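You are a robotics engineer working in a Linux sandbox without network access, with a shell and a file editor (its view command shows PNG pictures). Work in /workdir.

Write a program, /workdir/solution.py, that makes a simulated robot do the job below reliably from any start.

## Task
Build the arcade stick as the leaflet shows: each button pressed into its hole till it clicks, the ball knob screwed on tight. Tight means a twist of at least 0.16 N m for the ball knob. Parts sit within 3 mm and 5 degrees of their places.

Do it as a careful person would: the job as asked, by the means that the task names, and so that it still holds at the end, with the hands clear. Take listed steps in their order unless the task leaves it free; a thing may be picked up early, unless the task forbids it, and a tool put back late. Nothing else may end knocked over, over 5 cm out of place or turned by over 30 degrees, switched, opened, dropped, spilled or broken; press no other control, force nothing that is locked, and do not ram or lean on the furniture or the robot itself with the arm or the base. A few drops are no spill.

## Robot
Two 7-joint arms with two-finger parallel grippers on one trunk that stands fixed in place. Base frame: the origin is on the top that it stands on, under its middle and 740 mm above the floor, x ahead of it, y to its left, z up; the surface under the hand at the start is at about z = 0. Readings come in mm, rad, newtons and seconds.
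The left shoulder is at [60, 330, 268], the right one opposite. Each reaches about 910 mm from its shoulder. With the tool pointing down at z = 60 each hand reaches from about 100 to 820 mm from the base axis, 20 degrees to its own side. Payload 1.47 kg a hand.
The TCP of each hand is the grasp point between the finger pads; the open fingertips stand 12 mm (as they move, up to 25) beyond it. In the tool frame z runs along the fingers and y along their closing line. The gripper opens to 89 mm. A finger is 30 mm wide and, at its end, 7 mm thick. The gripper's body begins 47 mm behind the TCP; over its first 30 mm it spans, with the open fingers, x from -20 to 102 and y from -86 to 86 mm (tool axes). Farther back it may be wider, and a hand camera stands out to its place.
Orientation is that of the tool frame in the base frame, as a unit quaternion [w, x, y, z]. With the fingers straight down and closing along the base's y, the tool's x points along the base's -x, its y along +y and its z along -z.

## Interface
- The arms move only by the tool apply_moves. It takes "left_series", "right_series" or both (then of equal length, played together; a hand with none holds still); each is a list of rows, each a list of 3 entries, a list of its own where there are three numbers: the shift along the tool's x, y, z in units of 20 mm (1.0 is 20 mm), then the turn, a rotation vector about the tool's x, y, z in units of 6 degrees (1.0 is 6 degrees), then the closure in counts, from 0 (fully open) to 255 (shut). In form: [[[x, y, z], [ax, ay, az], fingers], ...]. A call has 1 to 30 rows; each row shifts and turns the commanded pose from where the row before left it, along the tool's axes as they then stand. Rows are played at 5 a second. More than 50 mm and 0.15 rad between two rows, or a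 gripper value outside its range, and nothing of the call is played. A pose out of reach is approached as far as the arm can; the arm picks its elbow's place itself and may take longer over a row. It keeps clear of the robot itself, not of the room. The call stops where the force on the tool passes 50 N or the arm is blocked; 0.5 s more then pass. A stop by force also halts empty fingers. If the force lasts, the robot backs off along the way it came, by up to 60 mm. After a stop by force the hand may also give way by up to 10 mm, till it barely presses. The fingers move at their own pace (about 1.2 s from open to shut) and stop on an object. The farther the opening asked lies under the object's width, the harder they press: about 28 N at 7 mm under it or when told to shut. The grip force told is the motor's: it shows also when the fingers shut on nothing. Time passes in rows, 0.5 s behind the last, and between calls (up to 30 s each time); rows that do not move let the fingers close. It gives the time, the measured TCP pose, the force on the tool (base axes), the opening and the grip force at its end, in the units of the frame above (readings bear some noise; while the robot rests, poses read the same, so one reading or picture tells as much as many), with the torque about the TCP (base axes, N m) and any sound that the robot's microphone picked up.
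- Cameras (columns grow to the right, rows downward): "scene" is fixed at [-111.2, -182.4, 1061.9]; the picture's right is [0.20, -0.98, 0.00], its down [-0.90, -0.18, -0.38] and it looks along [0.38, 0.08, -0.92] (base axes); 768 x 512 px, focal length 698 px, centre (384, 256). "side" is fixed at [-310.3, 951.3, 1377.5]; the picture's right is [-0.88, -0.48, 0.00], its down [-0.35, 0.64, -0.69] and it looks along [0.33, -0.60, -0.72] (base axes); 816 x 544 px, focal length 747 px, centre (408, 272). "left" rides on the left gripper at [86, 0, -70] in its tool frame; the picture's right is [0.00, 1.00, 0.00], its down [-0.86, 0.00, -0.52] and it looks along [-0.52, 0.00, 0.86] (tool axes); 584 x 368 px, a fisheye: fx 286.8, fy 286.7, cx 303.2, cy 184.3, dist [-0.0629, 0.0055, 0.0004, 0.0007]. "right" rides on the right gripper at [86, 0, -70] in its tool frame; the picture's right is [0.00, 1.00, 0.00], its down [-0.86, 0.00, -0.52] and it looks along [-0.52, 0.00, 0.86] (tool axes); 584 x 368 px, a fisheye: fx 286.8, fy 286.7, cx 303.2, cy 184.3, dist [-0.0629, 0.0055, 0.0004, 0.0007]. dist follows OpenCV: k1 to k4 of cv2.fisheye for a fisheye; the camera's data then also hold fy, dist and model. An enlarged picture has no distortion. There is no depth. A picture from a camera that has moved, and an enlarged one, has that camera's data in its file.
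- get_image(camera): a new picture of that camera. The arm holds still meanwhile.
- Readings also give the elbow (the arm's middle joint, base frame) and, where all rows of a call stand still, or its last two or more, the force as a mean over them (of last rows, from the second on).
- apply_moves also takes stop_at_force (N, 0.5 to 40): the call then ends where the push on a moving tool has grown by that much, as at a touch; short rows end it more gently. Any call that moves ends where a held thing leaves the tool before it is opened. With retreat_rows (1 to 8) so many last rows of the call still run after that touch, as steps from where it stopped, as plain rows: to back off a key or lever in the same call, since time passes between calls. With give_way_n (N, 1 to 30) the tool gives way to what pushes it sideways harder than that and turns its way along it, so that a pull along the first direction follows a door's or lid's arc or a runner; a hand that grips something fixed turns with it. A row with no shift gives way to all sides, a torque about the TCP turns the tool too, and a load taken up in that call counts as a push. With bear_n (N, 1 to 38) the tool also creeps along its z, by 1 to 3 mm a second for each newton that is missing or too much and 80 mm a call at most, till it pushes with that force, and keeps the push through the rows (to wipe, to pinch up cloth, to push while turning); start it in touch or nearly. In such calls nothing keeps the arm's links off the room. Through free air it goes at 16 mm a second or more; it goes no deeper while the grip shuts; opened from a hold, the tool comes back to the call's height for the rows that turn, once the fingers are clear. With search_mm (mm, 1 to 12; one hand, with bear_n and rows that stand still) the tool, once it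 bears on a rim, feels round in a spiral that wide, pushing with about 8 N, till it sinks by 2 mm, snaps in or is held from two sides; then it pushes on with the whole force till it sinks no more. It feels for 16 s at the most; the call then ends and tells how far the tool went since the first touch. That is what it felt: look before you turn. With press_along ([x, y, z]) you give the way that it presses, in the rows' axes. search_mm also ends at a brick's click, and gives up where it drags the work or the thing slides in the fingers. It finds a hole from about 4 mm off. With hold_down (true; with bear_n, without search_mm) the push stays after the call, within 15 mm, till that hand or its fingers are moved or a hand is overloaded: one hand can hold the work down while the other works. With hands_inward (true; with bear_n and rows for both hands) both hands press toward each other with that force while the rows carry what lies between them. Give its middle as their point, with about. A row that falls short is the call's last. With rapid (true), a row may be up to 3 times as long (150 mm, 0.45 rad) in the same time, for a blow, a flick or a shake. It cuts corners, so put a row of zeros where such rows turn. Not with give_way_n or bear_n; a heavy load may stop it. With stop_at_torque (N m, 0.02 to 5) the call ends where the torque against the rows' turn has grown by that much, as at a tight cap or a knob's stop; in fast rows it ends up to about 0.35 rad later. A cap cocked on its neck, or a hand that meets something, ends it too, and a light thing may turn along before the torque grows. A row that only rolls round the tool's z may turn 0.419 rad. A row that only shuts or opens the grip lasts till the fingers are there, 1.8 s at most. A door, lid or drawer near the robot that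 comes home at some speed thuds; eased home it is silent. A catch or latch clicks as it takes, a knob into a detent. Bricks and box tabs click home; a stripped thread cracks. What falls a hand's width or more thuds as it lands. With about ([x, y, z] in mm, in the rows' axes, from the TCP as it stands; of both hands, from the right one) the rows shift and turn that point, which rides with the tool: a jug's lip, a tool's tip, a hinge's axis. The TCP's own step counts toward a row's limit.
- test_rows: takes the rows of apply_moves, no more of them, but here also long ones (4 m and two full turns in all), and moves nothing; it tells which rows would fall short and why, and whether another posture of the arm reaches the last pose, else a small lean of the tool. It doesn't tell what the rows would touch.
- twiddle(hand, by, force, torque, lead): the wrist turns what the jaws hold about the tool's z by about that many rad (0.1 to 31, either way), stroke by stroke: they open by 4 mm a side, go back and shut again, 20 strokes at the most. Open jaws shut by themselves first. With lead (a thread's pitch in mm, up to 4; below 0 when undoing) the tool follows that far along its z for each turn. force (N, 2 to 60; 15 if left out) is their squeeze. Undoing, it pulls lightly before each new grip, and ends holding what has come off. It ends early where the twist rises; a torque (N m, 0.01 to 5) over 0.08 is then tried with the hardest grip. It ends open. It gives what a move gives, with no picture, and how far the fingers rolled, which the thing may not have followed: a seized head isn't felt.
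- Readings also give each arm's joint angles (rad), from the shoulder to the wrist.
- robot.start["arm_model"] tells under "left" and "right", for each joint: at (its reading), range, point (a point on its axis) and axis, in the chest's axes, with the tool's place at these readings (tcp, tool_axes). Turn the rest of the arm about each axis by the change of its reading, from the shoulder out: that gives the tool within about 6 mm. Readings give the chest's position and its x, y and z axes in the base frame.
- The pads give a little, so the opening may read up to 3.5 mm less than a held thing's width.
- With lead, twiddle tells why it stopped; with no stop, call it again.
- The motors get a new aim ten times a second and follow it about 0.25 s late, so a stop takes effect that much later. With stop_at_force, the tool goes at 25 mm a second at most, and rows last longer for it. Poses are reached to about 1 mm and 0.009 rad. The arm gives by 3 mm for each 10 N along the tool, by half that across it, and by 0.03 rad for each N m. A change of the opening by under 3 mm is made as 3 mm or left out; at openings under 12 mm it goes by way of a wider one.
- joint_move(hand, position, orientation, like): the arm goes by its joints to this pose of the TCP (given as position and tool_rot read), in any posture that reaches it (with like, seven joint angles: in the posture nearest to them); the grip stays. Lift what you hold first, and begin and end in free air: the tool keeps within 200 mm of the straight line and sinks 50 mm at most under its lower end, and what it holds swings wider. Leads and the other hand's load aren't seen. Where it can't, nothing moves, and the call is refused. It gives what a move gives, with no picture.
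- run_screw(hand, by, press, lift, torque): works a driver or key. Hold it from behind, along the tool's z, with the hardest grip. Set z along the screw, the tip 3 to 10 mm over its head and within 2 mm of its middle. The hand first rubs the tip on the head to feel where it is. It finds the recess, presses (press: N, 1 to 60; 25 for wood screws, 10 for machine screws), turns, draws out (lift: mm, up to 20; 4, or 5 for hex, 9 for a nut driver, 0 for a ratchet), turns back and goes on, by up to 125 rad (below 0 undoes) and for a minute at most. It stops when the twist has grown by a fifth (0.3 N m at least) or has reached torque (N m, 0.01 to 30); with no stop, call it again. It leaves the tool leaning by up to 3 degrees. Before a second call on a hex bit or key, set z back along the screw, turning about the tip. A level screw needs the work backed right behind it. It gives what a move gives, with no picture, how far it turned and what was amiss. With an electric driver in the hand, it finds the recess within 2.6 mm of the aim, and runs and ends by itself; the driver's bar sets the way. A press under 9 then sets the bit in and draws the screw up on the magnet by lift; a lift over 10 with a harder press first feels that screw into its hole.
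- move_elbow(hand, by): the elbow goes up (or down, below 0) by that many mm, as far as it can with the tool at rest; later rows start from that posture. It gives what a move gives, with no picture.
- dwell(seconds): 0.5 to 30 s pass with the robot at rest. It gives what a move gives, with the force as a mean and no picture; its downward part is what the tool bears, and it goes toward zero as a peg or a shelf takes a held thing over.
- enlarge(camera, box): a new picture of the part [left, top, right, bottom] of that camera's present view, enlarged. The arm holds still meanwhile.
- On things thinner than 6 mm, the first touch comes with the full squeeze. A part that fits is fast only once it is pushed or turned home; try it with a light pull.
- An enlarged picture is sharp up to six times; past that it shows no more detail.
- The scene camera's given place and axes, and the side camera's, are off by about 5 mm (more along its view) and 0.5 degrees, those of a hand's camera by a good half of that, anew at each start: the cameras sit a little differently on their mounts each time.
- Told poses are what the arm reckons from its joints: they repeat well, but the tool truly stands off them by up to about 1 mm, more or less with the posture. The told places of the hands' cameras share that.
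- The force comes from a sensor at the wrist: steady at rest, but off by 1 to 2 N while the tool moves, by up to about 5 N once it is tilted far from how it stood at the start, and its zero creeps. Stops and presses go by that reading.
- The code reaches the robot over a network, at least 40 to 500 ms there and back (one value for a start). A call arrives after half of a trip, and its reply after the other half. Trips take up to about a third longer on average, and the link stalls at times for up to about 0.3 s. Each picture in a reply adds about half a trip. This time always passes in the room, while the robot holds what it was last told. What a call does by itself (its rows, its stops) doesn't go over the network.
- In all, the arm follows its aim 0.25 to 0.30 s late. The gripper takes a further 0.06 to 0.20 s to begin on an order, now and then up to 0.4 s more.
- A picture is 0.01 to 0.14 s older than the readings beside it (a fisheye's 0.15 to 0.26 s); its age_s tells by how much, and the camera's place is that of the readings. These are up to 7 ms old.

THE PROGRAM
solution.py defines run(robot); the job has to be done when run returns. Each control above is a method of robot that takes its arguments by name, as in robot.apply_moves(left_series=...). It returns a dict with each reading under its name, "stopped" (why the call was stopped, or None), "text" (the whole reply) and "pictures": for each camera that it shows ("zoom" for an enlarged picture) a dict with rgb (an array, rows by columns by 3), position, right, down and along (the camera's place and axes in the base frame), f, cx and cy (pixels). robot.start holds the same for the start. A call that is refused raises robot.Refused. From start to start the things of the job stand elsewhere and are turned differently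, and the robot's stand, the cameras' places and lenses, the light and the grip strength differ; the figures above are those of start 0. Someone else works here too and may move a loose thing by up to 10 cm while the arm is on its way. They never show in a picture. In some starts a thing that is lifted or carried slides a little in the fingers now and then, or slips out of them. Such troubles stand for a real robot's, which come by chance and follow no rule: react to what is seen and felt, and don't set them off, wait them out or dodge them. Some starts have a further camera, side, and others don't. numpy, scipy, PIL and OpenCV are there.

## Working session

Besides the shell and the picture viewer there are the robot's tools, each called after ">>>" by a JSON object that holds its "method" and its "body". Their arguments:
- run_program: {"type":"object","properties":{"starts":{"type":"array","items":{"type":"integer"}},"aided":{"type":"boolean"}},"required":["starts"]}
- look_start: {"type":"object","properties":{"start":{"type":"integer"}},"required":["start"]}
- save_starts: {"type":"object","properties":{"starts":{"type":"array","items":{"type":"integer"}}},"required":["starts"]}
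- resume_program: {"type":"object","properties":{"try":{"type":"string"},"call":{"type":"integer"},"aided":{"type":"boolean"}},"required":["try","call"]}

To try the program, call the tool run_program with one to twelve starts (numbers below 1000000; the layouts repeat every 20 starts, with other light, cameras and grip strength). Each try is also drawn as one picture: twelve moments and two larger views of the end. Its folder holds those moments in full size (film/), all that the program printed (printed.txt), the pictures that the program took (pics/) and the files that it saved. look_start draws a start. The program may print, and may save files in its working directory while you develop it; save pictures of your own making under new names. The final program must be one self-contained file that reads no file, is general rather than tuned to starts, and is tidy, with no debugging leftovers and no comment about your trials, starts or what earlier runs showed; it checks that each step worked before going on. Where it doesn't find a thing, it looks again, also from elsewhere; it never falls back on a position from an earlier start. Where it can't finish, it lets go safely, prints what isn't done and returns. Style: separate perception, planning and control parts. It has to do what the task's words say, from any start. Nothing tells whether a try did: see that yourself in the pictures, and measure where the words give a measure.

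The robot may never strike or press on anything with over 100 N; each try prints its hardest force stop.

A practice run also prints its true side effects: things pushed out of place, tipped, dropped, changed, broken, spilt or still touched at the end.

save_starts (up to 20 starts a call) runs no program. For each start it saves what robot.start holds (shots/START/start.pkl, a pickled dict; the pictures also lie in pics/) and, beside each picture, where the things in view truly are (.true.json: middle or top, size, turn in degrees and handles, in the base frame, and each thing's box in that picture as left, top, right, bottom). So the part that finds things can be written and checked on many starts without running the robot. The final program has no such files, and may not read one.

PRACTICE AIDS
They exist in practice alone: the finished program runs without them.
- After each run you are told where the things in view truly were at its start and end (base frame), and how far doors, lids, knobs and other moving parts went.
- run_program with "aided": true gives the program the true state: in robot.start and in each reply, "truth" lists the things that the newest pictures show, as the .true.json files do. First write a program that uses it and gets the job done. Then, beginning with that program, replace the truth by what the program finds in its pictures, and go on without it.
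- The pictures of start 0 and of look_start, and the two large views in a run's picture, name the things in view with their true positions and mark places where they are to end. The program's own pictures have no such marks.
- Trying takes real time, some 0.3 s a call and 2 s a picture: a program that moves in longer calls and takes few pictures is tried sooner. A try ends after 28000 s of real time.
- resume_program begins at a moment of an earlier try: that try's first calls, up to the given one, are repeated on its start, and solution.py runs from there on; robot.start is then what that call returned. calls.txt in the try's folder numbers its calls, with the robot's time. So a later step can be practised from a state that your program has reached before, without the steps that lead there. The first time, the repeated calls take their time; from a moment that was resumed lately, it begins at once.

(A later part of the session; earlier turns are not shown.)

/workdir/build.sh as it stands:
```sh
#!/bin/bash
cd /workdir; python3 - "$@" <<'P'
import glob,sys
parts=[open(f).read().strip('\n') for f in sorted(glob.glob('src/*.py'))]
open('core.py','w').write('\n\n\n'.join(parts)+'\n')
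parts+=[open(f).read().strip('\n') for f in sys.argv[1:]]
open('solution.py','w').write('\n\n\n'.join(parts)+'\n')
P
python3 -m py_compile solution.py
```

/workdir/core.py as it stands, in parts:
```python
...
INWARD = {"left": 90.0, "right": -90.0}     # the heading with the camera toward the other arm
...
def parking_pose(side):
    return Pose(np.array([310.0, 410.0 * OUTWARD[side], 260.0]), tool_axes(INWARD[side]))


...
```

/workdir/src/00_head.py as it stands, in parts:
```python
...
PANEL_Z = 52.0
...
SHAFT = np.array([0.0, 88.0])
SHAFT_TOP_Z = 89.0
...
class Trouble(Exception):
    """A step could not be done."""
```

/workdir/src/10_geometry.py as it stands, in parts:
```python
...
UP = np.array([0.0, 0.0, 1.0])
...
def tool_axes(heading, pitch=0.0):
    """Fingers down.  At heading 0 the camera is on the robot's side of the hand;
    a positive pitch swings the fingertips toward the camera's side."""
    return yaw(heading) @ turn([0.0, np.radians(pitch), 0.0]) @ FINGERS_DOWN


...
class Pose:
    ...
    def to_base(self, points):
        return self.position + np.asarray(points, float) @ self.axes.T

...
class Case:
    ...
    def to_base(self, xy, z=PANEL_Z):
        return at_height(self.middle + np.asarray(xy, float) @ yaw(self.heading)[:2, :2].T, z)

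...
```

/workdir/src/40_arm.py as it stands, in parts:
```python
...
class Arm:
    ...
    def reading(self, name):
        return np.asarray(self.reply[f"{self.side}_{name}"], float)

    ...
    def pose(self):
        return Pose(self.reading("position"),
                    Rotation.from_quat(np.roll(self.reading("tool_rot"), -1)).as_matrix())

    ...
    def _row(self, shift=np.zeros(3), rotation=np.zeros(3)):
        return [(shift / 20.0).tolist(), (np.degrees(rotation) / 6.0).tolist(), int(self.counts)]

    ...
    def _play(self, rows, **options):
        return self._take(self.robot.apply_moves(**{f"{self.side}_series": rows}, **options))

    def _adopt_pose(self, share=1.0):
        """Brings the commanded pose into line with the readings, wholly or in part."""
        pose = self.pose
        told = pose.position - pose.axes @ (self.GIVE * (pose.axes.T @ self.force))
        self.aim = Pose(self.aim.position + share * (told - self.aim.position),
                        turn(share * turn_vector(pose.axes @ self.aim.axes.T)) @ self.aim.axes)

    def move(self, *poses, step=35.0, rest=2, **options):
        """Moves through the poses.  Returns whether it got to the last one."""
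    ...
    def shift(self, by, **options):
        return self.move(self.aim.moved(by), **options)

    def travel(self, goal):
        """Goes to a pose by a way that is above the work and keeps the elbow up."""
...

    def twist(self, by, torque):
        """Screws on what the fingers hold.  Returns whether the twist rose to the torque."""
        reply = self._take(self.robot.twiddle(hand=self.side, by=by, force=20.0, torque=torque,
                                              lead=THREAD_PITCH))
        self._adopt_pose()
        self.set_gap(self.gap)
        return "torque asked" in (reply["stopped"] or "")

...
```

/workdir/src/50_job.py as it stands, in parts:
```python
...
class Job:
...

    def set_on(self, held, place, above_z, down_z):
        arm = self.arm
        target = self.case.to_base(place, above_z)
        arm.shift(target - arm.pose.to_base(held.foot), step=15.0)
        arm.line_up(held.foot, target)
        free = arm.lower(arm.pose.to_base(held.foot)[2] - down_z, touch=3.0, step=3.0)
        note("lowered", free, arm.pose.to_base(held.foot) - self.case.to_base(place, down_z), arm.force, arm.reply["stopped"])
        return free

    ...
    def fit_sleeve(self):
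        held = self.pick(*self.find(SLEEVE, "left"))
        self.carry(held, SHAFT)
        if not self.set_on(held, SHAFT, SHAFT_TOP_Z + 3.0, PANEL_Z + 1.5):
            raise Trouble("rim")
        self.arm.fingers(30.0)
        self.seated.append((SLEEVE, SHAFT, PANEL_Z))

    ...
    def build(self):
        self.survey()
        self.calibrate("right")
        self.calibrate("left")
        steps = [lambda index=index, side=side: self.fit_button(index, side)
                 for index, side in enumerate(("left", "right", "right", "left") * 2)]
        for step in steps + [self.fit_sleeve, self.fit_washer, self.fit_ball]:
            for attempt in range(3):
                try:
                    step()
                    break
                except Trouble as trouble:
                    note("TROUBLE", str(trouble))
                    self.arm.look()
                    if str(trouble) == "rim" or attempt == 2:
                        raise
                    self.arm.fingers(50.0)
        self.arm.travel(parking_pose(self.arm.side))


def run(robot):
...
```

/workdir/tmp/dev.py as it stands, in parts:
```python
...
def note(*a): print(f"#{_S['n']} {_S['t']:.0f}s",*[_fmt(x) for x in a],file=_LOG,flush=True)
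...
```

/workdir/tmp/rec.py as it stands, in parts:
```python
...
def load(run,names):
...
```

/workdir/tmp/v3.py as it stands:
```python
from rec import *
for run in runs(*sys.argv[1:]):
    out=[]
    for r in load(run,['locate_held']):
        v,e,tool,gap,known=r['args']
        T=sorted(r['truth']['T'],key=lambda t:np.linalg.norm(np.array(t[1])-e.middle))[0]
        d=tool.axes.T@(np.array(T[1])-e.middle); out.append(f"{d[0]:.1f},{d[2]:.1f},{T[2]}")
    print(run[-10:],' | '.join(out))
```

```bash
cd /workdir && python3 - <<'P'
import re
f='src/50_job.py'; s=open(f).read()
s=s.replace("def set_on(self, held, place, above_z, down_z):","def set_on(self, held, place, above_z, down_z, touch=3.0):")
s=s.replace("""- down_z, touch=3.0, step=3.0)
""","""- down_z, touch=touch, step=3.0)
""")
s=s.replace("""        if not self.set_on(held, SHAFT, SHAFT_TOP_Z + 3.0, PANEL_Z + 1.5):
            raise Trouble("rim")
""","""        if not self.set_on(held, SHAFT, SHAFT_TOP_Z + 3.0, PANEL_Z + 1.5, touch=8.0):
            self.arm.feel(6.0, 2.0)
            note("felt", self.arm.pose.to_base(held.foot), self.arm.reply["stopped"])
            if self.arm.pose.to_base(held.foot)[2] > PANEL_Z + 4:
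                raise Trouble("rim")
""")
s=s.replace("""        self.arm.travel(parking_pose(self.arm.side))

""","""        self.arm.shift(60.0 * UP)
        note("joints", self.arm.reading("joint angles"), self.arm.reading("elbow"))
        self.arm.move(Pose(self.arm.aim.position, tool_axes(INWARD[self.arm.side])))
        note("joints", self.arm.reading("joint angles"), self.arm.reading("elbow"))
        self.arm.travel(parking_pose(self.arm.side))
        note("joints", self.arm.reading("joint angles"), self.arm.reading("elbow"))

""")
open(f,'w').write(s)
f='src/40_arm.py'; s=open(f).read()
s=s.replace("""    def twist(self, by, torque):""","""    def feel(self, push, width):
        \"\"\"Bears down and feels round for a hole.\"\"\"
        self._play([self._row()] * 3, bear_n=push, search_mm=width)
        self._adopt_pose()

    def twist(self, by, torque):""")
open(f,'w').write(s)
P
./build.sh tmp/dev.py
```

```text
(no output)
```

>>> {"method": "run_program", "body": {"starts": [8,9,10,11,12,13,14,16,17,18,19], "aided": true}}

```text
start 8: the program ran to its end; ended at 842 s after 382 calls; force stops 0; side effects: none; picture: runs/017_start8/film.png
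truly, at the start (base frame, mm): shaft sleeve middle [337.0, 296.0, 33.0], turned -90.0 degrees; dust washer middle [337.0, 232.0, 29.0], turned -90.0 degrees; green arcade button middle [215.0, 291.0, 20.0], turned -90.0 degrees; red arcade button middle [215.0, 229.0, 20.0], turned -90.0 degrees; yellow arcade button middle [273.0, 291.0, 20.0], turned -90.0 degrees; blue arcade button middle [262.0, 355.0, 16.0], turned 174.0 degrees; yellow arcade button middle [219.0, -202.0, 20.0], turned -94.0 degrees; blue arcade button middle [215.0, -264.0, 20.0], turned -94.0 degrees; red arcade button middle [277.0, -207.0, 20.0], turned -94.0 degrees; green arcade button middle [224.0, -356.0, 16.0], turned 29.0 degrees; ball knob middle [339.0, -242.0, 37.0], turned -94.0 degrees; teal t-shirt middle [530.0, 134.0, 46.0], its own corners (two of the hem, then the upper outer ends) [[629.0, 91.0, 2.0], [597.0, 110.0, 2.0], [627.0, 173.0, 31.0], [626.0, 160.0, 4.0]], the middle of its top edge [472.0, 155.0, 79.0], 13% lying open; sleeve holder middle [277.0, 260.0, 16.0], turned -90.0 degrees; arcade stick leaflet middle [552.0, -216.0, 133.0], turned -94.0 degrees; arcade stick case middle [282.0, 10.0, 45.0], turned -90.0 degrees; ball holder middle [279.0, -238.0, 14.0], turned -94.0 degrees
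truly, at the end (base frame, mm): shaft sleeve middle [281.0, 98.0, 65.0], turned -88.0 degrees; dust washer middle [281.0, 99.0, 53.0], turned -90.0 degrees; green arcade button middle [272.0, -66.0, 44.0], turned -134.0 degrees; red arcade button middle [258.0, 10.0, 44.0], turned -104.0 degrees; yellow arcade button middle [311.0, -27.0, 44.0], turned -100.0 degrees; blue arcade button middle [304.0, -105.0, 44.0], turned 127.0 degrees; yellow arcade button middle [272.0, -27.0, 44.0], turned -96.0 degrees; blue arcade button middle [265.0, -105.0, 44.0], turned -33.0 degrees; red arcade button middle [297.0, 10.0, 44.0], turned -96.0 degrees; green arcade button middle [311.0, -66.0, 44.0], turned 134.0 degrees; ball knob middle [282.0, 98.0, 97.0], turned 87.0 degrees; green jack plug middle [217.0, 498.0, 7.0], turned -101.0 degrees; green lead middle [344.0, 520.0, 3.0]; sleeve holder middle [276.0, 260.0, 16.0], turned -90.0 degrees; green jack plug middle [217.0, 542.0, 7.0], turned -111.0 degrees; ball holder middle [279.0, -238.0, 14.0], turned -94.0 degrees

start 9: the program ran to its end; ended at 824 s after 382 calls; force stops 0; side effects: none; picture: runs/017_start9/film.png
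truly, at the start (base frame, mm): shaft sleeve middle [337.0, 246.0, 33.0], turned -90.0 degrees; dust washer middle [337.0, 182.0, 29.0], turned -90.0 degrees; green arcade button middle [215.0, 241.0, 20.0], turned -90.0 degrees; red arcade button middle [215.0, 179.0, 20.0], turned -90.0 degrees; yellow arcade button middle [273.0, 241.0, 20.0], turned -90.0 degrees; blue arcade button middle [232.0, 295.0, 16.0], turned -120.0 degrees; yellow arcade button middle [223.0, -250.0, 20.0], turned -91.0 degrees; blue arcade button middle [256.0, -376.0, 16.0], turned -6.0 degrees; red arcade button middle [281.0, -250.0, 20.0], turned -91.0 degrees; green arcade button middle [281.0, -312.0, 20.0], turned -91.0 degrees; ball knob middle [345.0, -282.0, 37.0], turned -91.0 degrees; arcade stick leaflet middle [558.0, -306.0, 133.0], turned -96.0 degrees; ball holder middle [285.0, -281.0, 14.0], turned -91.0 degrees; teal t-shirt middle [530.0, 84.0, 46.0], its own corners (two of the hem, then the upper outer ends) [[629.0, 41.0, 2.0], [597.0, 60.0, 2.0], [627.0, 123.0, 31.0], [626.0, 110.0, 4.0]], the middle of its top edge [472.0, 105.0, 79.0], 13% lying open; arcade stick case middle [282.0, -40.0, 45.0], turned -90.0 degrees; sleeve holder middle [277.0, 210.0, 16.0], turned -90.0 degrees
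truly, at the end (base frame, mm): shaft sleeve middle [281.0, 48.0, 65.0], turned -80.0 degrees; dust washer middle [281.0, 49.0, 53.0], turned -90.0 degrees; green arcade button middle [272.0, -116.0, 44.0], turned -121.0 degrees; red arcade button middle [258.0, -40.0, 44.0], turned -90.0 degrees; yellow arcade button middle [311.0, -77.0, 44.0], turned -89.0 degrees; blue arcade button middle [304.0, -155.0, 44.0], turned -168.0 degrees; yellow arcade button middle [272.0, -77.0, 44.0], turned -80.0 degrees; blue arcade button middle [265.0, -155.0, 44.0], turned 39.0 degrees; red arcade button middle [297.0, -40.0, 44.0], turned -45.0 degrees; green arcade button middle [311.0, -116.0, 44.0], turned -78.0 degrees; ball knob middle [281.0, 48.0, 97.0], turned -90.0 degrees; green lead middle [344.0, 470.0, 3.0]; green jack plug middle [217.0, 448.0, 7.0], turned -101.0 degrees; green jack plug middle [217.0, 492.0, 7.0], turned -111.0 degrees; ball holder middle [284.0, -281.0, 14.0], turned -91.0 degrees; arcade stick leaflet middle [558.0, -306.0, 133.0], turned -96.0 degrees

start 10: the program ran to its end; ended at 387 s after 250 calls; force stops 0; side effects: stick green0 is still touched; stick blue0 is still touched; pressed on wally- with the arm or base; picture: runs/017_start10/film.png
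truly, at the start (base frame, mm): shaft sleeve middle [337.0, 346.0, 33.0], turned -90.0 degrees; dust washer middle [337.0, 282.0, 29.0], turned -90.0 degrees; green arcade button middle [215.0, 341.0, 20.0], turned -90.0 degrees; red arcade button middle [215.0, 279.0, 20.0], turned -90.0 degrees; yellow arcade button middle [273.0, 341.0, 20.0], turned -90.0 degrees; blue arcade button middle [273.0, 279.0, 20.0], turned -90.0 degrees; yellow arcade button middle [241.0, -316.0, 16.0], turned 165.0 degrees; blue arcade button middle [215.0, -221.0, 20.0], turned -90.0 degrees; red arcade button middle [273.0, -159.0, 20.0], turned -90.0 degrees; green arcade button middle [315.0, -324.0, 16.0], turned -28.0 degrees; ball knob middle [337.0, -190.0, 37.0], turned -90.0 degrees; arcade stick leaflet middle [566.0, -155.0, 133.0], turned -85.0 degrees; teal t-shirt middle [530.0, 184.0, 46.0], its own corners (two of the hem, then the upper outer ends) [[629.0, 141.0, 2.0], [597.0, 160.0, 2.0], [627.0, 223.0, 31.0], [626.0, 210.0, 4.0]], the middle of its top edge [472.0, 205.0, 79.0], 13% lying open; sleeve holder middle [277.0, 310.0, 16.0], turned -90.0 degrees; arcade stick case middle [282.0, 60.0, 45.0], turned -90.0 degrees; ball holder middle [277.0, -190.0, 14.0], turned -90.0 degrees
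truly, at the end (base frame, mm): shaft sleeve middle [337.0, 346.0, 33.0], turned -90.0 degrees; dust washer middle [337.0, 282.0, 29.0], turned -90.0 degrees; green arcade button middle [268.0, -52.0, 61.0], turned 136.0 degrees; red arcade button middle [258.0, 60.0, 44.0], turned -120.0 degrees; yellow arcade button middle [311.0, 23.0, 44.0], turned -135.0 degrees; blue arcade button middle [273.0, 279.0, 20.0], turned -90.0 degrees; yellow arcade button middle [272.0, 23.0, 44.0], turned -149.0 degrees; blue arcade button middle [265.0, -54.0, 94.0], turned -63.0 degrees; red arcade button middle [297.0, 60.0, 44.0], turned -87.0 degrees; green arcade button middle [311.0, -16.0, 44.0], turned -31.0 degrees; ball knob middle [337.0, -190.0, 37.0], turned -90.0 degrees; arcade stick case middle [282.0, 60.0, 45.0], turned -90.0 degrees; ball holder middle [277.0, -190.0, 14.0], turned -90.0 degrees; sleeve holder middle [277.0, 310.0, 16.0], turned -90.0 degrees; green jack plug middle [217.0, 548.0, 7.0], turned -101.0 degrees; green lead middle [344.0, 570.0, 3.0]
Not done: rim

start 11: the program ran to its end; ended at 853 s after 394 calls; force stops 0; side effects: none; picture: runs/017_start11/film.png
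truly, at the start (base frame, mm): shaft sleeve middle [344.0, 329.0, 33.0], turned -94.0 degrees; dust washer middle [340.0, 265.0, 29.0], turned -94.0 degrees; green arcade button middle [222.0, 332.0, 20.0], turned -94.0 degrees; red arcade button middle [218.0, 270.0, 20.0], turned -94.0 degrees; yellow arcade button middle [280.0, 328.0, 20.0], turned -94.0 degrees; blue arcade button middle [280.0, 397.0, 16.0], turned -135.0 degrees; yellow arcade button middle [215.0, -159.0, 20.0], turned -90.0 degrees; blue arcade button middle [215.0, -221.0, 20.0], turned -90.0 degrees; red arcade button middle [273.0, -159.0, 20.0], turned -90.0 degrees; green arcade button middle [258.0, -311.0, 16.0], turned 41.0 degrees; ball knob middle [337.0, -190.0, 37.0], turned -90.0 degrees; arcade stick leaflet middle [551.0, -156.0, 133.0], turned -79.0 degrees; arcade stick case middle [282.0, 60.0, 45.0], turned -90.0 degrees; sleeve holder middle [282.0, 297.0, 16.0], turned -94.0 degrees; teal t-shirt middle [530.0, 184.0, 46.0], its own corners (two of the hem, then the upper outer ends) [[629.0, 141.0, 2.0], [597.0, 160.0, 2.0], [627.0, 223.0, 31.0], [626.0, 210.0, 4.0]], the middle of its top edge [472.0, 205.0, 79.0], 13% lying open; ball holder middle [277.0, -190.0, 14.0], turned -90.0 degrees
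truly, at the end (base frame, mm): shaft sleeve middle [282.0, 148.0, 65.0], turned -91.0 degrees; dust washer middle [283.0, 149.0, 53.0], turned -89.0 degrees; green arcade button middle [272.0, -16.0, 44.0], turned -153.0 degrees; red arcade button middle [258.0, 60.0, 44.0], turned -137.0 degrees; yellow arcade button middle [311.0, 23.0, 44.0], turned -106.0 degrees; blue arcade button middle [304.0, -55.0, 44.0], turned -132.0 degrees; yellow arcade button middle [272.0, 23.0, 44.0], turned -90.0 degrees; blue arcade button middle [265.0, -55.0, 44.0], turned -63.0 degrees; red arcade button middle [297.0, 60.0, 44.0], turned -90.0 degrees; green arcade button middle [311.0, -16.0, 44.0], turned 72.0 degrees; ball knob middle [282.0, 148.0, 97.0], turned -90.0 degrees; sleeve holder middle [282.0, 297.0, 16.0], turned -94.0 degrees; blue jack plug middle [217.0, -523.0, 7.0], turned 94.0 degrees; blue lead middle [344.0, -545.0, 3.0]; green jack plug middle [217.0, 548.0, 7.0], turned -101.0 degrees; green lead middle [344.0, 570.0, 3.0]

start 12: the program ran to its end; ended at 812 s after 397 calls; force stops 0; side effects: none; picture: runs/017_start12/film.png
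truly, at the start (base frame, mm): shaft sleeve middle [337.0, 290.0, 33.0], turned -90.0 degrees; dust washer middle [338.0, 226.0, 29.0], turned -90.0 degrees; green arcade button middle [215.0, 284.0, 20.0], turned -90.0 degrees; red arcade button middle [216.0, 222.0, 20.0], turned -90.0 degrees; yellow arcade button middle [273.0, 284.0, 20.0], turned -90.0 degrees; blue arcade button middle [274.0, 222.0, 20.0], turned -90.0 degrees; yellow arcade button middle [215.0, -209.0, 20.0], turned -90.0 degrees; blue arcade button middle [307.0, -335.0, 16.0], turned 15.0 degrees; red arcade button middle [273.0, -209.0, 20.0], turned -90.0 degrees; green arcade button middle [273.0, -271.0, 20.0], turned -90.0 degrees; ball knob middle [337.0, -240.0, 37.0], turned -90.0 degrees; teal t-shirt middle [530.0, 134.0, 46.0], its own corners (two of the hem, then the upper outer ends) [[629.0, 91.0, 2.0], [597.0, 110.0, 2.0], [627.0, 173.0, 31.0], [626.0, 160.0, 4.0]], the middle of its top edge [472.0, 155.0, 79.0], 13% lying open; sleeve holder middle [277.0, 253.0, 16.0], turned -90.0 degrees; arcade stick leaflet middle [570.0, -201.0, 133.0], turned -83.0 degrees; ball holder middle [277.0, -240.0, 14.0], turned -90.0 degrees; arcade stick case middle [282.0, 10.0, 45.0], turned -90.0 degrees
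truly, at the end (base frame, mm): shaft sleeve middle [282.0, 98.0, 65.0], turned -90.0 degrees; dust washer middle [282.0, 99.0, 53.0], turned -90.0 degrees; green arcade button middle [272.0, -66.0, 44.0], turned -117.0 degrees; red arcade button middle [258.0, 10.0, 44.0], turned -121.0 degrees; yellow arcade button middle [311.0, -27.0, 44.0], turned -99.0 degrees; blue arcade button middle [304.0, -105.0, 44.0], turned -90.0 degrees; yellow arcade button middle [272.0, -27.0, 44.0], turned -79.0 degrees; blue arcade button middle [265.0, -105.0, 44.0], turned 11.0 degrees; red arcade button middle [297.0, 10.0, 44.0], turned -45.0 degrees; green arcade button middle [311.0, -66.0, 44.0], turned -90.0 degrees; ball knob middle [282.0, 98.0, 97.0], turned -88.0 degrees; green jack plug middle [217.0, 498.0, 7.0], turned -101.0 degrees; green lead middle [344.0, 520.0, 3.0]; sleeve holder middle [277.0, 254.0, 16.0], turned -90.0 degrees; green jack plug middle [217.0, 542.0, 7.0], turned -111.0 degrees; ball holder middle [277.0, -240.0, 14.0], turned -90.0 degrees

start 13: the program ran to its end; ended at 487 s after 296 calls; force stops 0; side effects: stick blue1 is still touched; picture: runs/017_start13/film.png
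truly, at the start (base frame, mm): shaft sleeve middle [337.0, 296.0, 33.0], turned -90.0 degrees; dust washer middle [337.0, 232.0, 29.0], turned -90.0 degrees; green arcade button middle [215.0, 291.0, 20.0], turned -90.0 degrees; red arcade button middle [215.0, 229.0, 20.0], turned -90.0 degrees; yellow arcade button middle [273.0, 291.0, 20.0], turned -90.0 degrees; blue arcade button middle [273.0, 229.0, 20.0], turned -90.0 degrees; yellow arcade button middle [231.0, -360.0, 16.0], turned -172.0 degrees; blue arcade button middle [299.0, -344.0, 16.0], turned 71.0 degrees; red arcade button middle [286.0, -206.0, 20.0], turned -88.0 degrees; green arcade button middle [288.0, -268.0, 20.0], turned -88.0 degrees; ball knob middle [351.0, -236.0, 37.0], turned -88.0 degrees; teal t-shirt middle [530.0, 134.0, 46.0], its own corners (two of the hem, then the upper outer ends) [[629.0, 91.0, 2.0], [597.0, 110.0, 2.0], [627.0, 173.0, 31.0], [626.0, 160.0, 4.0]], the middle of its top edge [472.0, 155.0, 79.0], 13% lying open; sleeve holder middle [277.0, 260.0, 16.0], turned -90.0 degrees; arcade stick case middle [282.0, 10.0, 45.0], turned -90.0 degrees; arcade stick leaflet middle [542.0, -223.0, 133.0], turned -95.0 degrees; ball holder middle [291.0, -237.0, 14.0], turned -88.0 degrees
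truly, at the end (base frame, mm): shaft sleeve middle [337.0, 296.0, 33.0], turned -90.0 degrees; dust washer middle [337.0, 232.0, 29.0], turned -90.0 degrees; green arcade button middle [272.0, -66.0, 44.0], turned -134.0 degrees; red arcade button middle [258.0, 10.0, 44.0], turned -135.0 degrees; yellow arcade button middle [311.0, -27.0, 44.0], turned -100.0 degrees; blue arcade button middle [304.0, -112.0, 68.0], turned -81.0 degrees; yellow arcade button middle [272.0, -27.0, 44.0], turned -50.0 degrees; blue arcade button middle [265.0, -105.0, 44.0], turned 71.0 degrees; red arcade button middle [297.0, 10.0, 44.0], turned -88.0 degrees; green arcade button middle [311.0, -66.0, 44.0], turned -87.0 degrees; ball knob middle [350.0, -236.0, 37.0], turned -88.0 degrees; arcade stick case middle [282.0, 10.0, 45.0], turned -90.0 degrees; ball holder middle [290.0, -237.0, 14.0], turned -88.0 degrees; arcade stick leaflet middle [542.0, -223.0, 133.0], turned -95.0 degrees; blue jack plug middle [217.0, -573.0, 7.0], turned 94.0 degrees; blue lead middle [344.0, -595.0, 3.0]
Not done: rim

start 14: the program ran to its end; ended at 836 s after 368 calls; force stops 0; side effects: none; picture: runs/017_start14/film.png
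truly, at the start (base frame, mm): shaft sleeve middle [337.0, 296.0, 33.0], turned -90.0 degrees; dust washer middle [337.0, 232.0, 29.0], turned -90.0 degrees; green arcade button middle [215.0, 291.0, 20.0], turned -90.0 degrees; red arcade button middle [215.0, 229.0, 20.0], turned -90.0 degrees; yellow arcade button middle [273.0, 291.0, 20.0], turned -90.0 degrees; blue arcade button middle [273.0, 229.0, 20.0], turned -90.0 degrees; yellow arcade button middle [215.0, -209.0, 20.0], turned -90.0 degrees; blue arcade button middle [280.0, -367.0, 16.0], turned -83.0 degrees; red arcade button middle [273.0, -209.0, 20.0], turned -90.0 degrees; green arcade button middle [273.0, -271.0, 20.0], turned -90.0 degrees; ball knob middle [337.0, -240.0, 37.0], turned -90.0 degrees; arcade stick case middle [282.0, 10.0, 45.0], turned -90.0 degrees; arcade stick leaflet middle [556.0, -243.0, 133.0], turned -94.0 degrees; teal t-shirt middle [530.0, 134.0, 46.0], its own corners (two of the hem, then the upper outer ends) [[629.0, 91.0, 2.0], [597.0, 110.0, 2.0], [627.0, 173.0, 31.0], [626.0, 160.0, 4.0]], the middle of its top edge [472.0, 155.0, 79.0], 13% lying open; sleeve holder middle [277.0, 260.0, 16.0], turned -90.0 degrees; ball holder middle [277.0, -240.0, 14.0], turned -90.0 degrees
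truly, at the end (base frame, mm): shaft sleeve middle [282.0, 98.0, 65.0], turned -91.0 degrees; dust washer middle [282.0, 98.0, 53.0], turned -91.0 degrees; green arcade button middle [272.0, -66.0, 44.0], turned -135.0 degrees; red arcade button middle [258.0, 10.0, 44.0], turned -99.0 degrees; yellow arcade button middle [311.0, -27.0, 44.0], turned -99.0 degrees; blue arcade button middle [304.0, -105.0, 44.0], turned -89.0 degrees; yellow arcade button middle [272.0, -27.0, 44.0], turned -76.0 degrees; blue arcade button middle [265.0, -105.0, 44.0], turned -64.0 degrees; red arcade button middle [297.0, 10.0, 44.0], turned -90.0 degrees; green arcade button middle [311.0, -66.0, 44.0], turned -90.0 degrees; ball knob middle [282.0, 98.0, 97.0], turned -90.0 degrees; green jack plug middle [217.0, 498.0, 7.0], turned -101.0 degrees; green lead middle [344.0, 520.0, 3.0]; sleeve holder middle [276.0, 260.0, 16.0], turned -90.0 degrees; green jack plug middle [217.0, 542.0, 7.0], turned -111.0 degrees; ball holder middle [277.0, -240.0, 14.0], turned -90.0 degrees

start 16: the program ran to its end; ended at 801 s after 376 calls; force stops 0; side effects: none; picture: runs/017_start16/film.png
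truly, at the start (base frame, mm): shaft sleeve middle [339.0, 288.0, 33.0], turned -87.0 degrees; dust washer middle [342.0, 224.0, 29.0], turned -87.0 degrees; green arcade button middle [217.0, 276.0, 20.0], turned -87.0 degrees; red arcade button middle [221.0, 214.0, 20.0], turned -87.0 degrees; yellow arcade button middle [275.0, 279.0, 20.0], turned -87.0 degrees; blue arcade button middle [246.0, 349.0, 16.0], turned 166.0 degrees; yellow arcade button middle [282.0, -373.0, 16.0], turned 149.0 degrees; blue arcade button middle [215.0, -271.0, 20.0], turned -90.0 degrees; red arcade button middle [273.0, -209.0, 20.0], turned -90.0 degrees; green arcade button middle [273.0, -271.0, 20.0], turned -90.0 degrees; ball knob middle [337.0, -240.0, 37.0], turned -90.0 degrees; arcade stick leaflet middle [552.0, -234.0, 133.0], turned -84.0 degrees; ball holder middle [277.0, -240.0, 14.0], turned -90.0 degrees; arcade stick case middle [282.0, 10.0, 45.0], turned -90.0 degrees; teal t-shirt middle [530.0, 134.0, 46.0], its own corners (two of the hem, then the upper outer ends) [[629.0, 91.0, 2.0], [597.0, 110.0, 2.0], [627.0, 173.0, 31.0], [626.0, 160.0, 4.0]], the middle of its top edge [472.0, 155.0, 79.0], 13% lying open; sleeve holder middle [281.0, 249.0, 16.0], turned -87.0 degrees
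truly, at the end (base frame, mm): shaft sleeve middle [282.0, 98.0, 65.0], turned -91.0 degrees; dust washer middle [283.0, 97.0, 53.0], turned -90.0 degrees; green arcade button middle [272.0, -66.0, 44.0], turned -146.0 degrees; red arcade button middle [258.0, 10.0, 44.0], turned -100.0 degrees; yellow arcade button middle [311.0, -27.0, 44.0], turned -86.0 degrees; blue arcade button middle [304.0, -105.0, 44.0], turned 92.0 degrees; yellow arcade button middle [272.0, -27.0, 44.0], turned 152.0 degrees; blue arcade button middle [265.0, -105.0, 44.0], turned -28.0 degrees; red arcade button middle [297.0, 10.0, 44.0], turned -90.0 degrees; green arcade button middle [311.0, -66.0, 44.0], turned -90.0 degrees; ball knob middle [282.0, 98.0, 97.0], turned -89.0 degrees; green jack plug middle [217.0, 498.0, 7.0], turned -101.0 degrees; green lead middle [344.0, 520.0, 3.0]; sleeve holder middle [281.0, 249.0, 16.0], turned -87.0 degrees; ball holder middle [277.0, -240.0, 14.0], turned -90.0 degrees; blue jack plug middle [217.0, -573.0, 7.0], turned 94.0 degrees

start 17: the program ran to its end; ended at 510 s after 323 calls; force stops 0; side effects: stick case is still touched; picture: runs/017_start17/film.png
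truly, at the start (base frame, mm): shaft sleeve middle [337.0, 346.0, 33.0], turned -90.0 degrees; dust washer middle [337.0, 282.0, 29.0], turned -90.0 degrees; green arcade button middle [215.0, 341.0, 20.0], turned -90.0 degrees; red arcade button middle [215.0, 279.0, 20.0], turned -90.0 degrees; yellow arcade button middle [273.0, 341.0, 20.0], turned -90.0 degrees; blue arcade button middle [273.0, 279.0, 20.0], turned -90.0 degrees; yellow arcade button middle [215.0, -159.0, 20.0], turned -90.0 degrees; blue arcade button middle [279.0, -318.0, 16.0], turned -130.0 degrees; red arcade button middle [273.0, -159.0, 20.0], turned -90.0 degrees; green arcade button middle [273.0, -221.0, 20.0], turned -90.0 degrees; ball knob middle [337.0, -190.0, 37.0], turned -90.0 degrees; teal t-shirt middle [530.0, 184.0, 46.0], its own corners (two of the hem, then the upper outer ends) [[629.0, 141.0, 2.0], [597.0, 160.0, 2.0], [627.0, 223.0, 31.0], [626.0, 210.0, 4.0]], the middle of its top edge [472.0, 205.0, 79.0], 13% lying open; arcade stick leaflet middle [513.0, -180.0, 133.0], turned -87.0 degrees; arcade stick case middle [282.0, 60.0, 45.0], turned -90.0 degrees; sleeve holder middle [277.0, 310.0, 16.0], turned -90.0 degrees; ball holder middle [277.0, -190.0, 14.0], turned -90.0 degrees
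truly, at the end (base frame, mm): shaft sleeve middle [282.0, 148.0, 65.0], turned -92.0 degrees; dust washer middle [337.0, 282.0, 29.0], turned -90.0 degrees; green arcade button middle [272.0, -16.0, 44.0], turned -152.0 degrees; red arcade button middle [258.0, 60.0, 44.0], turned -118.0 degrees; yellow arcade button middle [311.0, 23.0, 44.0], turned -135.0 degrees; blue arcade button middle [304.0, -55.0, 44.0], turned -90.0 degrees; yellow arcade button middle [272.0, 23.0, 44.0], turned -90.0 degrees; blue arcade button middle [265.0, -55.0, 44.0], turned -120.0 degrees; red arcade button middle [297.0, 60.0, 44.0], turned -77.0 degrees; green arcade button middle [311.0, -16.0, 44.0], turned -89.0 degrees; ball knob middle [337.0, -190.0, 37.0], turned -90.0 degrees; arcade stick case middle [282.0, 60.0, 45.0], turned -90.0 degrees; sleeve holder middle [277.0, 310.0, 16.0], turned -90.0 degrees; teal t-shirt middle [530.0, 184.0, 46.0], its own corners (two of the hem, then the upper outer ends) [[629.0, 141.0, 2.0], [597.0, 160.0, 2.0], [627.0, 223.0, 31.0], [626.0, 210.0, 4.0]], the middle of its top edge [472.0, 205.0, 79.0], 13% lying open; blue jack plug middle [217.0, -523.0, 7.0], turned 94.0 degrees; blue lead middle [344.0, -545.0, 3.0]
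Not done: rim

start 18: the program ran to its end; ended at 760 s after 367 calls; force stops 0; side effects: none; picture: runs/017_start18/film.png
truly, at the start (base frame, mm): shaft sleeve middle [340.0, 300.0, 33.0], turned -88.0 degrees; dust washer middle [342.0, 236.0, 29.0], turned -88.0 degrees; green arcade button middle [218.0, 291.0, 20.0], turned -88.0 degrees; red arcade button middle [220.0, 229.0, 20.0], turned -88.0 degrees; yellow arcade button middle [276.0, 293.0, 20.0], turned -88.0 degrees; blue arcade button middle [278.0, 231.0, 20.0], turned -88.0 degrees; yellow arcade button middle [219.0, -203.0, 20.0], turned -90.0 degrees; blue arcade button middle [230.0, -362.0, 16.0], turned 106.0 degrees; red arcade button middle [277.0, -203.0, 20.0], turned -90.0 degrees; green arcade button middle [316.0, -373.0, 16.0], turned 74.0 degrees; ball knob middle [341.0, -234.0, 37.0], turned -90.0 degrees; arcade stick leaflet middle [541.0, -283.0, 133.0], turned -94.0 degrees; arcade stick case middle [282.0, 10.0, 45.0], turned -90.0 degrees; teal t-shirt middle [530.0, 134.0, 46.0], its own corners (two of the hem, then the upper outer ends) [[629.0, 91.0, 2.0], [597.0, 110.0, 2.0], [627.0, 173.0, 31.0], [626.0, 160.0, 4.0]], the middle of its top edge [472.0, 155.0, 79.0], 13% lying open; ball holder middle [281.0, -234.0, 14.0], turned -90.0 degrees; sleeve holder middle [281.0, 262.0, 16.0], turned -88.0 degrees
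truly, at the end (base frame, mm): shaft sleeve middle [282.0, 98.0, 65.0], turned -87.0 degrees; dust washer middle [282.0, 99.0, 53.0], turned -90.0 degrees; green arcade button middle [272.0, -66.0, 44.0], turned -133.0 degrees; red arcade button middle [258.0, 10.0, 44.0], turned -116.0 degrees; yellow arcade button middle [311.0, -27.0, 44.0], turned -100.0 degrees; blue arcade button middle [304.0, -105.0, 44.0], turned -87.0 degrees; yellow arcade button middle [272.0, -27.0, 44.0], turned -90.0 degrees; blue arcade button middle [265.0, -105.0, 44.0], turned -178.0 degrees; red arcade button middle [297.0, 10.0, 44.0], turned -90.0 degrees; green arcade button middle [311.0, -66.0, 44.0], turned 75.0 degrees; ball knob middle [282.0, 98.0, 97.0], turned -89.0 degrees; green jack plug middle [217.0, 498.0, 7.0], turned -101.0 degrees; green lead middle [344.0, 520.0, 3.0]; sleeve holder middle [281.0, 262.0, 16.0], turned -88.0 degrees; green jack plug middle [217.0, 542.0, 7.0], turned -111.0 degrees; ball holder middle [281.0, -234.0, 14.0], turned -90.0 degrees

start 19: the program ran to its end; ended at 763 s after 377 calls; force stops 0; side effects: none; picture: runs/017_start19/film.png
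truly, at the start (base frame, mm): shaft sleeve middle [337.0, 296.0, 33.0], turned -90.0 degrees; dust washer middle [337.0, 232.0, 29.0], turned -90.0 degrees; green arcade button middle [215.0, 291.0, 20.0], turned -90.0 degrees; red arcade button middle [215.0, 229.0, 20.0], turned -90.0 degrees; yellow arcade button middle [272.0, 342.0, 16.0], turned -3.0 degrees; blue arcade button middle [273.0, 229.0, 20.0], turned -90.0 degrees; yellow arcade button middle [215.0, -209.0, 20.0], turned -90.0 degrees; blue arcade button middle [247.0, -366.0, 16.0], turned 48.0 degrees; red arcade button middle [273.0, -209.0, 20.0], turned -90.0 degrees; green arcade button middle [273.0, -271.0, 20.0], turned -90.0 degrees; ball knob middle [337.0, -240.0, 37.0], turned -90.0 degrees; arcade stick leaflet middle [532.0, -261.0, 133.0], turned -96.0 degrees; sleeve holder middle [277.0, 260.0, 16.0], turned -90.0 degrees; arcade stick case middle [282.0, 10.0, 45.0], turned -90.0 degrees; teal t-shirt middle [530.0, 134.0, 46.0], its own corners (two of the hem, then the upper outer ends) [[629.0, 91.0, 2.0], [597.0, 110.0, 2.0], [627.0, 173.0, 31.0], [626.0, 160.0, 4.0]], the middle of its top edge [472.0, 155.0, 79.0], 13% lying open; ball holder middle [277.0, -240.0, 14.0], turned -90.0 degrees
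truly, at the end (base frame, mm): shaft sleeve middle [281.0, 98.0, 65.0], turned -90.0 degrees; dust washer middle [281.0, 99.0, 53.0], turned -90.0 degrees; green arcade button middle [272.0, -66.0, 44.0], turned -135.0 degrees; red arcade button middle [258.0, 10.0, 44.0], turned -104.0 degrees; yellow arcade button middle [311.0, -27.0, 44.0], turned -46.0 degrees; blue arcade button middle [304.0, -105.0, 44.0], turned -91.0 degrees; yellow arcade button middle [272.0, -27.0, 44.0], turned -78.0 degrees; blue arcade button middle [265.0, -105.0, 44.0], turned 126.0 degrees; red arcade button middle [297.0, 10.0, 44.0], turned -89.0 degrees; green arcade button middle [311.0, -66.0, 44.0], turned -89.0 degrees; ball knob middle [281.0, 98.0, 97.0], turned -167.0 degrees; green jack plug middle [217.0, 498.0, 7.0], turned -101.0 degrees; green lead middle [344.0, 520.0, 3.0]; sleeve holder middle [277.0, 260.0, 16.0], turned -90.0 degrees; green jack plug middle [217.0, 542.0, 7.0], turned -111.0 degrees; ball holder middle [275.0, -240.0, 14.0], turned -90.0 degrees
```

```bash
cd /workdir; python3 tmp/v3.py '017*'; for s in 8 9 10 11 12 13 14 16 17 18 19; do echo "== $s"; grep "STOP\|HEARD\|TROUBLE\|LEAN\|ELBOW\|SHORT\|felt" runs/017_start$s/log.txt | cut -c1-170; done
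```

```text
17_start10 0.2,0.2,0 | 0.2,-0.2,0 | 1.7,-0.1,0 | 0.1,-0.2,0 | -0.1,-0.5,1 | 1.4,-0.2,0 | 0.8,-1.1,0
17_start11 0.2,0.6,0 | -0.1,0.3,0 | 0.2,-0.4,0 | -0.1,-0.2,0 | 1.3,4.0,2 | -0.3,-0.2,0 | -0.4,0.2,1 | -0.1,0.0,0 | -0.4,-0.1,0 | -0.1,-0.2,1 | -0.1,0.3,0
17_start12 0.1,-0.3,0 | -0.2,-0.6,1 | -0.3,-0.4,0 | 0.5,-0.2,0 | -0.1,-0.6,1 | -0.3,-0.5,0 | 0.1,-0.4,0 | -0.0,-0.6,0 | -0.6,-1.8,0 | -0.8,0.1,1 | -0.5,0.3,0
17_start13 -0.3,0.7,0 | -0.4,-0.5,0 | 0.6,-0.4,0 | -0.3,0.2,0 | 0.1,-0.1,0 | -0.5,-0.2,0 | -0.2,0.3,0 | 6.5,4.0,1
17_start14 -0.5,-0.9,0 | -0.0,-0.4,0 | 0.2,0.2,0 | -0.0,-0.5,0 | -0.5,0.5,0 | 0.8,-0.3,0 | -0.3,0.0,0 | 0.4,-0.2,0 | 0.1,-0.8,0 | 0.9,-0.7,2 | 0.6,-1.0,0
17_start16 0.7,-0.3,0 | -0.1,-0.4,0 | 0.1,-0.2,1 | -0.5,-0.2,0 | -0.7,0.1,0 | 0.5,0.4,0 | -0.0,0.2,1 | -0.9,0.1,0 | -0.1,0.4,1 | 1.4,-0.7,1 | 0.3,-0.4,0
17_start17 -0.0,0.2,0 | -0.6,-1.2,0 | -0.2,0.1,0 | -0.2,-0.4,1 | 0.4,0.5,0 | 0.2,-0.2,0 | 0.1,0.5,0 | 0.7,0.0,0 | 0.1,-0.6,0
17_start18 -0.4,0.2,0 | 1.0,-0.4,1 | 1.0,-0.8,0 | 0.1,-0.4,0 | 0.1,0.2,0 | 0.7,0.4,0 | 0.5,-0.5,0 | 0.5,0.5,0 | -0.7,-0.0,0 | -0.9,0.1,1 | 0.9,-0.5,0
17_start19 0.2,-0.0,0 | 0.3,-0.3,0 | 0.6,0.3,0 | 0.5,-0.4,1 | 1.1,3.0,1 | -0.2,-0.6,0 | 0.0,-0.2,0 | 0.4,0.3,0 | -0.7,-0.3,0 | 0.5,0.4,1 | 0.3,0.2,0
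017_start8 -0.5,0.1,0 | 0.1,0.0,1 | 0.4,0.2,0 | 1.1,-0.6,0 | 0.0,0.3,0 | 0.2,-0.4,1 | 0.4,-0.4,0 | 0.4,0.2,0 | -0.9,0.2,1 | -0.8,-0.1,1 | -0.1,0.2,0
017_start9 -0.5,0.1,0 | 0.8,-0.2,0 | 0.6,-0.6,0 | -0.0,-0.5,0 | -0.1,-0.5,0 | -0.2,-0.4,0 | -0.1,-0.6,0 | 0.6,-0.5,0 | -1.0,-0.5,0 | -1.1,-0.3,2 | 0.2,0.1,0
== 8
#202 354s TROUBLE missed
== 9
== 10
#121 196s   STOP apply_moves stopped in row 10 (right hand): the arm was blocked (forearm on something outside); the commanded pose is now the measured one
#121 196s   LEAN the right forearm leant on something, up to 147 N
#121 196s   LEAN hardest press of base, trunk or arm so far: 147 N
#121 196s   ELBOW (67.0,-562.0,454.1) (295.9,-197.9,210.2)
#169 269s   SHORT (left hand out of reach, approached as far as the arm can: row 13 (row 13: the arm would meet the other arm; short by 7.0)
#169 269s   ELBOW (66.0,-564.1,452.0) (296.3,-199.0,209.9)
#172 270s   SHORT (left hand out of reach, approached as far as the arm can: row 1 (row 1: the arm would meet the other arm; short by 14.0 )
#173 271s   SHORT (left hand out of reach, approached as far as the arm can: row 1 (row 1: the arm would meet the other arm; short by 22.0 )
#225 358s   STOP apply_moves stopped in row 8 (right hand): the arm was blocked (forearm on something outside); the commanded pose is now the measured one
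#225 358s   LEAN the right forearm leant on something, up to 289 N
#225 358s   LEAN hardest press of base, trunk or arm so far: 289 N
#249 387s TROUBLE rim
== 11
== 12
#246 404s TROUBLE missed
== 13
#111 192s TROUBLE missed
#295 487s TROUBLE rim
== 14
== 16
== 17
#321 505s   STOP apply_moves stopped in row 10 (left hand): the held thing left the tool; the commanded pose is now the measured one
#322 510s   STOP apply_moves stopped in row 3 (left hand): it sank and bears again, or is held from two sides; the commanded pose is now the measured one
#322 510s felt [281.94,148.03,67.9] stopped in row 3 (left hand): it sank and bears again, or is held from two sides; the commanded pose is now the measured one
#322 510s TROUBLE rim
== 18
== 19
```

```bash
cd /workdir && tail -22 runs/017_start10/log.txt | cut -c1-200; echo; tail -9 runs/017_start13/log.txt | cut -c1-200; echo; tail -8 runs/017_start17/log.txt | cut -c1-200; grep -h joints runs/017_start{8,9,19}/log.txt
```

```text
#173 271s   SHORT (left hand out of reach, approached as far as the arm can: row 1 (row 1: the arm would meet the other arm; short by 22.0 )
#174 275s lowered True [1.37,4.93,51.32] [-0.36,3.19,0.1] None
#184 296s pressed 102.82 (None,None,None) [0.18,0.19,0.12] 88.92
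#195 313s located green button [313.35,-324.21,26.0] [314.18,-324.89,0.0]
#196 313s grasp [314.18,-324.89,41.67] (-90.0,[0.0,0.0,0.0])
#203 325s gripped 32.7 [-0.68,-0.11,-0.27]
#206 331s carried 32.7 None
#207 331s inhand [0.11,0.0,41.4] [-2.17,-0.65,42.98] 3.71 0.11
#208 331s refined [0.85,-0.17,0.0]
#214 340s lowered True [-0.37,-0.22,0.3] [-0.16,-0.53,-0.36] None
#222 351s pressed 1.62 (None,snap) [-4.91,-8.38,22.23] 0.22
#225 358s   STOP apply_moves stopped in row 8 (right hand): the arm was blocked (forearm on something outside); the commanded pose is now the measured one
#225 358s   LEAN the right forearm leant on something, up to 289 N
#225 358s   LEAN hardest press of base, trunk or arm so far: 289 N
#231 364s located blue button [213.54,-219.26,26.0] [213.58,-222.03,4.0]
#232 364s grasp [214.7,-220.08,47.52] (-120.0,[-0.0,-0.14,0.0])
#238 375s gripped 33.3 [-0.2,-0.52,0.78]
#241 380s carried 33.3 None
#242 380s inhand [4.37,0.05,44.12] [14.84,0.12,39.21] 15.94 0.14
#243 380s refined [0.66,-0.09,0.0]
#249 387s lowered False [0.05,-0.52,7.49] [-0.6,-1.4,3.4] stopped in row 2 (right hand): the force on the tool changed by as much as was asked; the commanded pose now lies on the row's line, as far al
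#249 387s TROUBLE rim

#272 451s pressed 1.92 (snap) [-4.37,-4.87,16.8] 0.42
#281 466s located blue button [273.17,228.26,26.0] [273.23,229.28,4.0]
#282 466s grasp [273.23,229.28,45.67] (90.0,[0.0,0.0,0.0])
#285 473s gripped 33.2 [0.47,0.22,0.03]
#287 478s carried 32.7 None
#288 478s inhand [0.1,0.0,41.7] [29.41,0.09,11.03] 30.73 0.0
#289 478s refined [0.94,-0.29,0.0]
#295 487s lowered False [0.11,-0.9,7.9] [-0.4,1.1,0.6] stopped in row 2 (left hand): the force on the tool changed by as much as was asked; the commanded pose now lies on the row's line, as far along 
#295 487s TROUBLE rim

#317 500s carried 12.9 None
#318 500s inhand [0.87,-0.04,36.1] [-5.54,1.17,44.83] 15.55 0.42
#319 500s refined [0.23,0.34,0.0]
#321 505s   STOP apply_moves stopped in row 10 (left hand): the held thing left the tool; the commanded pose is now the measured one
#321 505s lowered False [-0.01,-0.7,14.4] [0.0,0.2,0.5] stopped in row 10 (left hand): the held thing left the tool; the commanded pose is now the measured one
#322 510s   STOP apply_moves stopped in row 3 (left hand): it sank and bears again, or is held from two sides; the commanded pose is now the measured one
#322 510s felt [281.94,148.03,67.9] stopped in row 3 (left hand): it sank and bears again, or is held from two sides; the commanded pose is now the measured one
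#322 510s TROUBLE rim
#380 832s joints [0.77,0.1,0.34,2.09,-0.04,0.95,1.79] [106.1,-261.9,553.9]
#381 837s joints [0.64,0.11,0.47,2.09,-0.06,0.95,-0.44] [108.9,-264.0,553.9]
#382 842s joints [0.21,-0.83,-0.39,2.57,-0.29,1.37,-1.58] [-116.1,-387.0,500.9]
#380 815s joints [0.58,-0.04,0.46,2.26,0.02,0.92,1.71] [78.1,-291.0,563.0]
#381 820s joints [0.62,-0.04,0.42,2.26,0.02,0.91,-0.54] [77.0,-292.1,562.8]
#382 824s joints [0.22,-0.84,-0.39,2.57,-0.3,1.38,-1.56] [-116.0,-389.9,499.9]
#375 756s joints [0.59,0.12,0.52,2.08,-0.06,0.96,0.25] [113.0,-264.1,553.1]
#376 758s joints [0.55,0.13,0.56,2.08,-0.08,0.96,-0.42] [115.0,-264.0,552.9]
#377 763s joints [0.14,-0.82,-0.34,2.57,-0.25,1.36,-1.62] [-116.1,-372.9,504.1]
```

```bash
cd /workdir && sed -n 14,26p runs/017_start10/log.txt | cut -c1-200; sed -n 108,123p runs/017_start10/calls.txt; python3 - <<'P'
import pickle,numpy as np
s=pickle.load(open('shots/10/start.pkl','rb'))
m=s['arm_model']; print(m.keys()); 
r=m['right']
for k,v in r.items():
    print(k, v if k!='joints' else '')
    if k=='joints':
        for j in v: print('  ',j)
P
```

```text
#74 126s carried 33.3 None
#75 126s inhand [-0.19,0.05,41.5] [-0.16,-0.39,43.54] 4.17 0.08
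#76 126s refined [0.19,-0.53,0.0]
#82 134s lowered True [0.16,0.25,-0.2] [0.17,-0.39,-0.31] None
#90 146s pressed 1.82 (None,snap) [-3.54,-8.67,22.23] 0.42
#98 158s located yellow button [239.98,-317.83,26.0] [239.64,-316.63,0.0]
#99 158s grasp [242.02,-314.25,48.26] (-135.0,[-0.0,-0.21,0.0])
#102 166s gripped 33.3 [0.28,-0.05,0.24]
#104 171s carried 33.3 None
#105 171s inhand [6.37,-0.0,48.21] [9.87,-0.31,48.85] 8.82 0.14
#106 171s refined [0.29,0.59,0.0]
#112 179s lowered True [0.04,0.14,0.41] [-0.3,-0.43,-0.48] None
#119 190s pressed 1.62 (snap) [-5.42,-11.73,22.6] 0.42
108 174.1 s apply_moves
109 175.3 s apply_moves
110 176.5 s apply_moves
111 177.7 s apply_moves
112 179.3 s apply_moves
113 181.3 s apply_moves
114 182.4 s apply_moves
115 183.8 s apply_moves
116 185.2 s apply_moves
117 186.4 s apply_moves
118 188.0 s apply_moves
119 190.2 s apply_moves
120 191.5 s apply_moves
121 195.9 s apply_moves
122 197.9 s apply_moves
123 200.3 s apply_moves
dict_keys(['left', 'right'])
at [0.11694, 0.08063, 0.40596, 1.6352, -0.03211, 1.43257, -2.61572]
range [[-3.05433, 3.05433], [-2.02458, 2.05949], [-3.05433, 3.05433], [-0.05236, 3.15905], [-3.05433, 3.05433], [-1.65806, 3.10669], [-3.05433, 3.05433]]
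point [[60.0, -330.0, 0.0], [60.0, -330.0, 0.0], [83.4, -327.2, 292.1], [128.7, -301.1, 288.2], [432.6, -127.5, 317.7], [432.6, -127.5, 317.7], [498.3, -89.3, 220.7]]
axis [[0.0, 0.0, 1.0], [-0.1166, 0.9932, 0.0], [0.0799, 0.0094, 0.9968], [-0.4981, 0.8665, 0.0318], [0.8565, 0.4974, -0.1379], [-0.5022, 0.8648, -0.0001], [-0.0001, -0.0001, -1.0]]
slides [False, False, False, False, False, False, False]
tcp [498.3, -89.3, 70.9]
tool_axes [[-1.0, -0.0003, 0.0001], [-0.0003, 1.0, -0.0001], [-0.0001, -0.0001, -1.0]]
```

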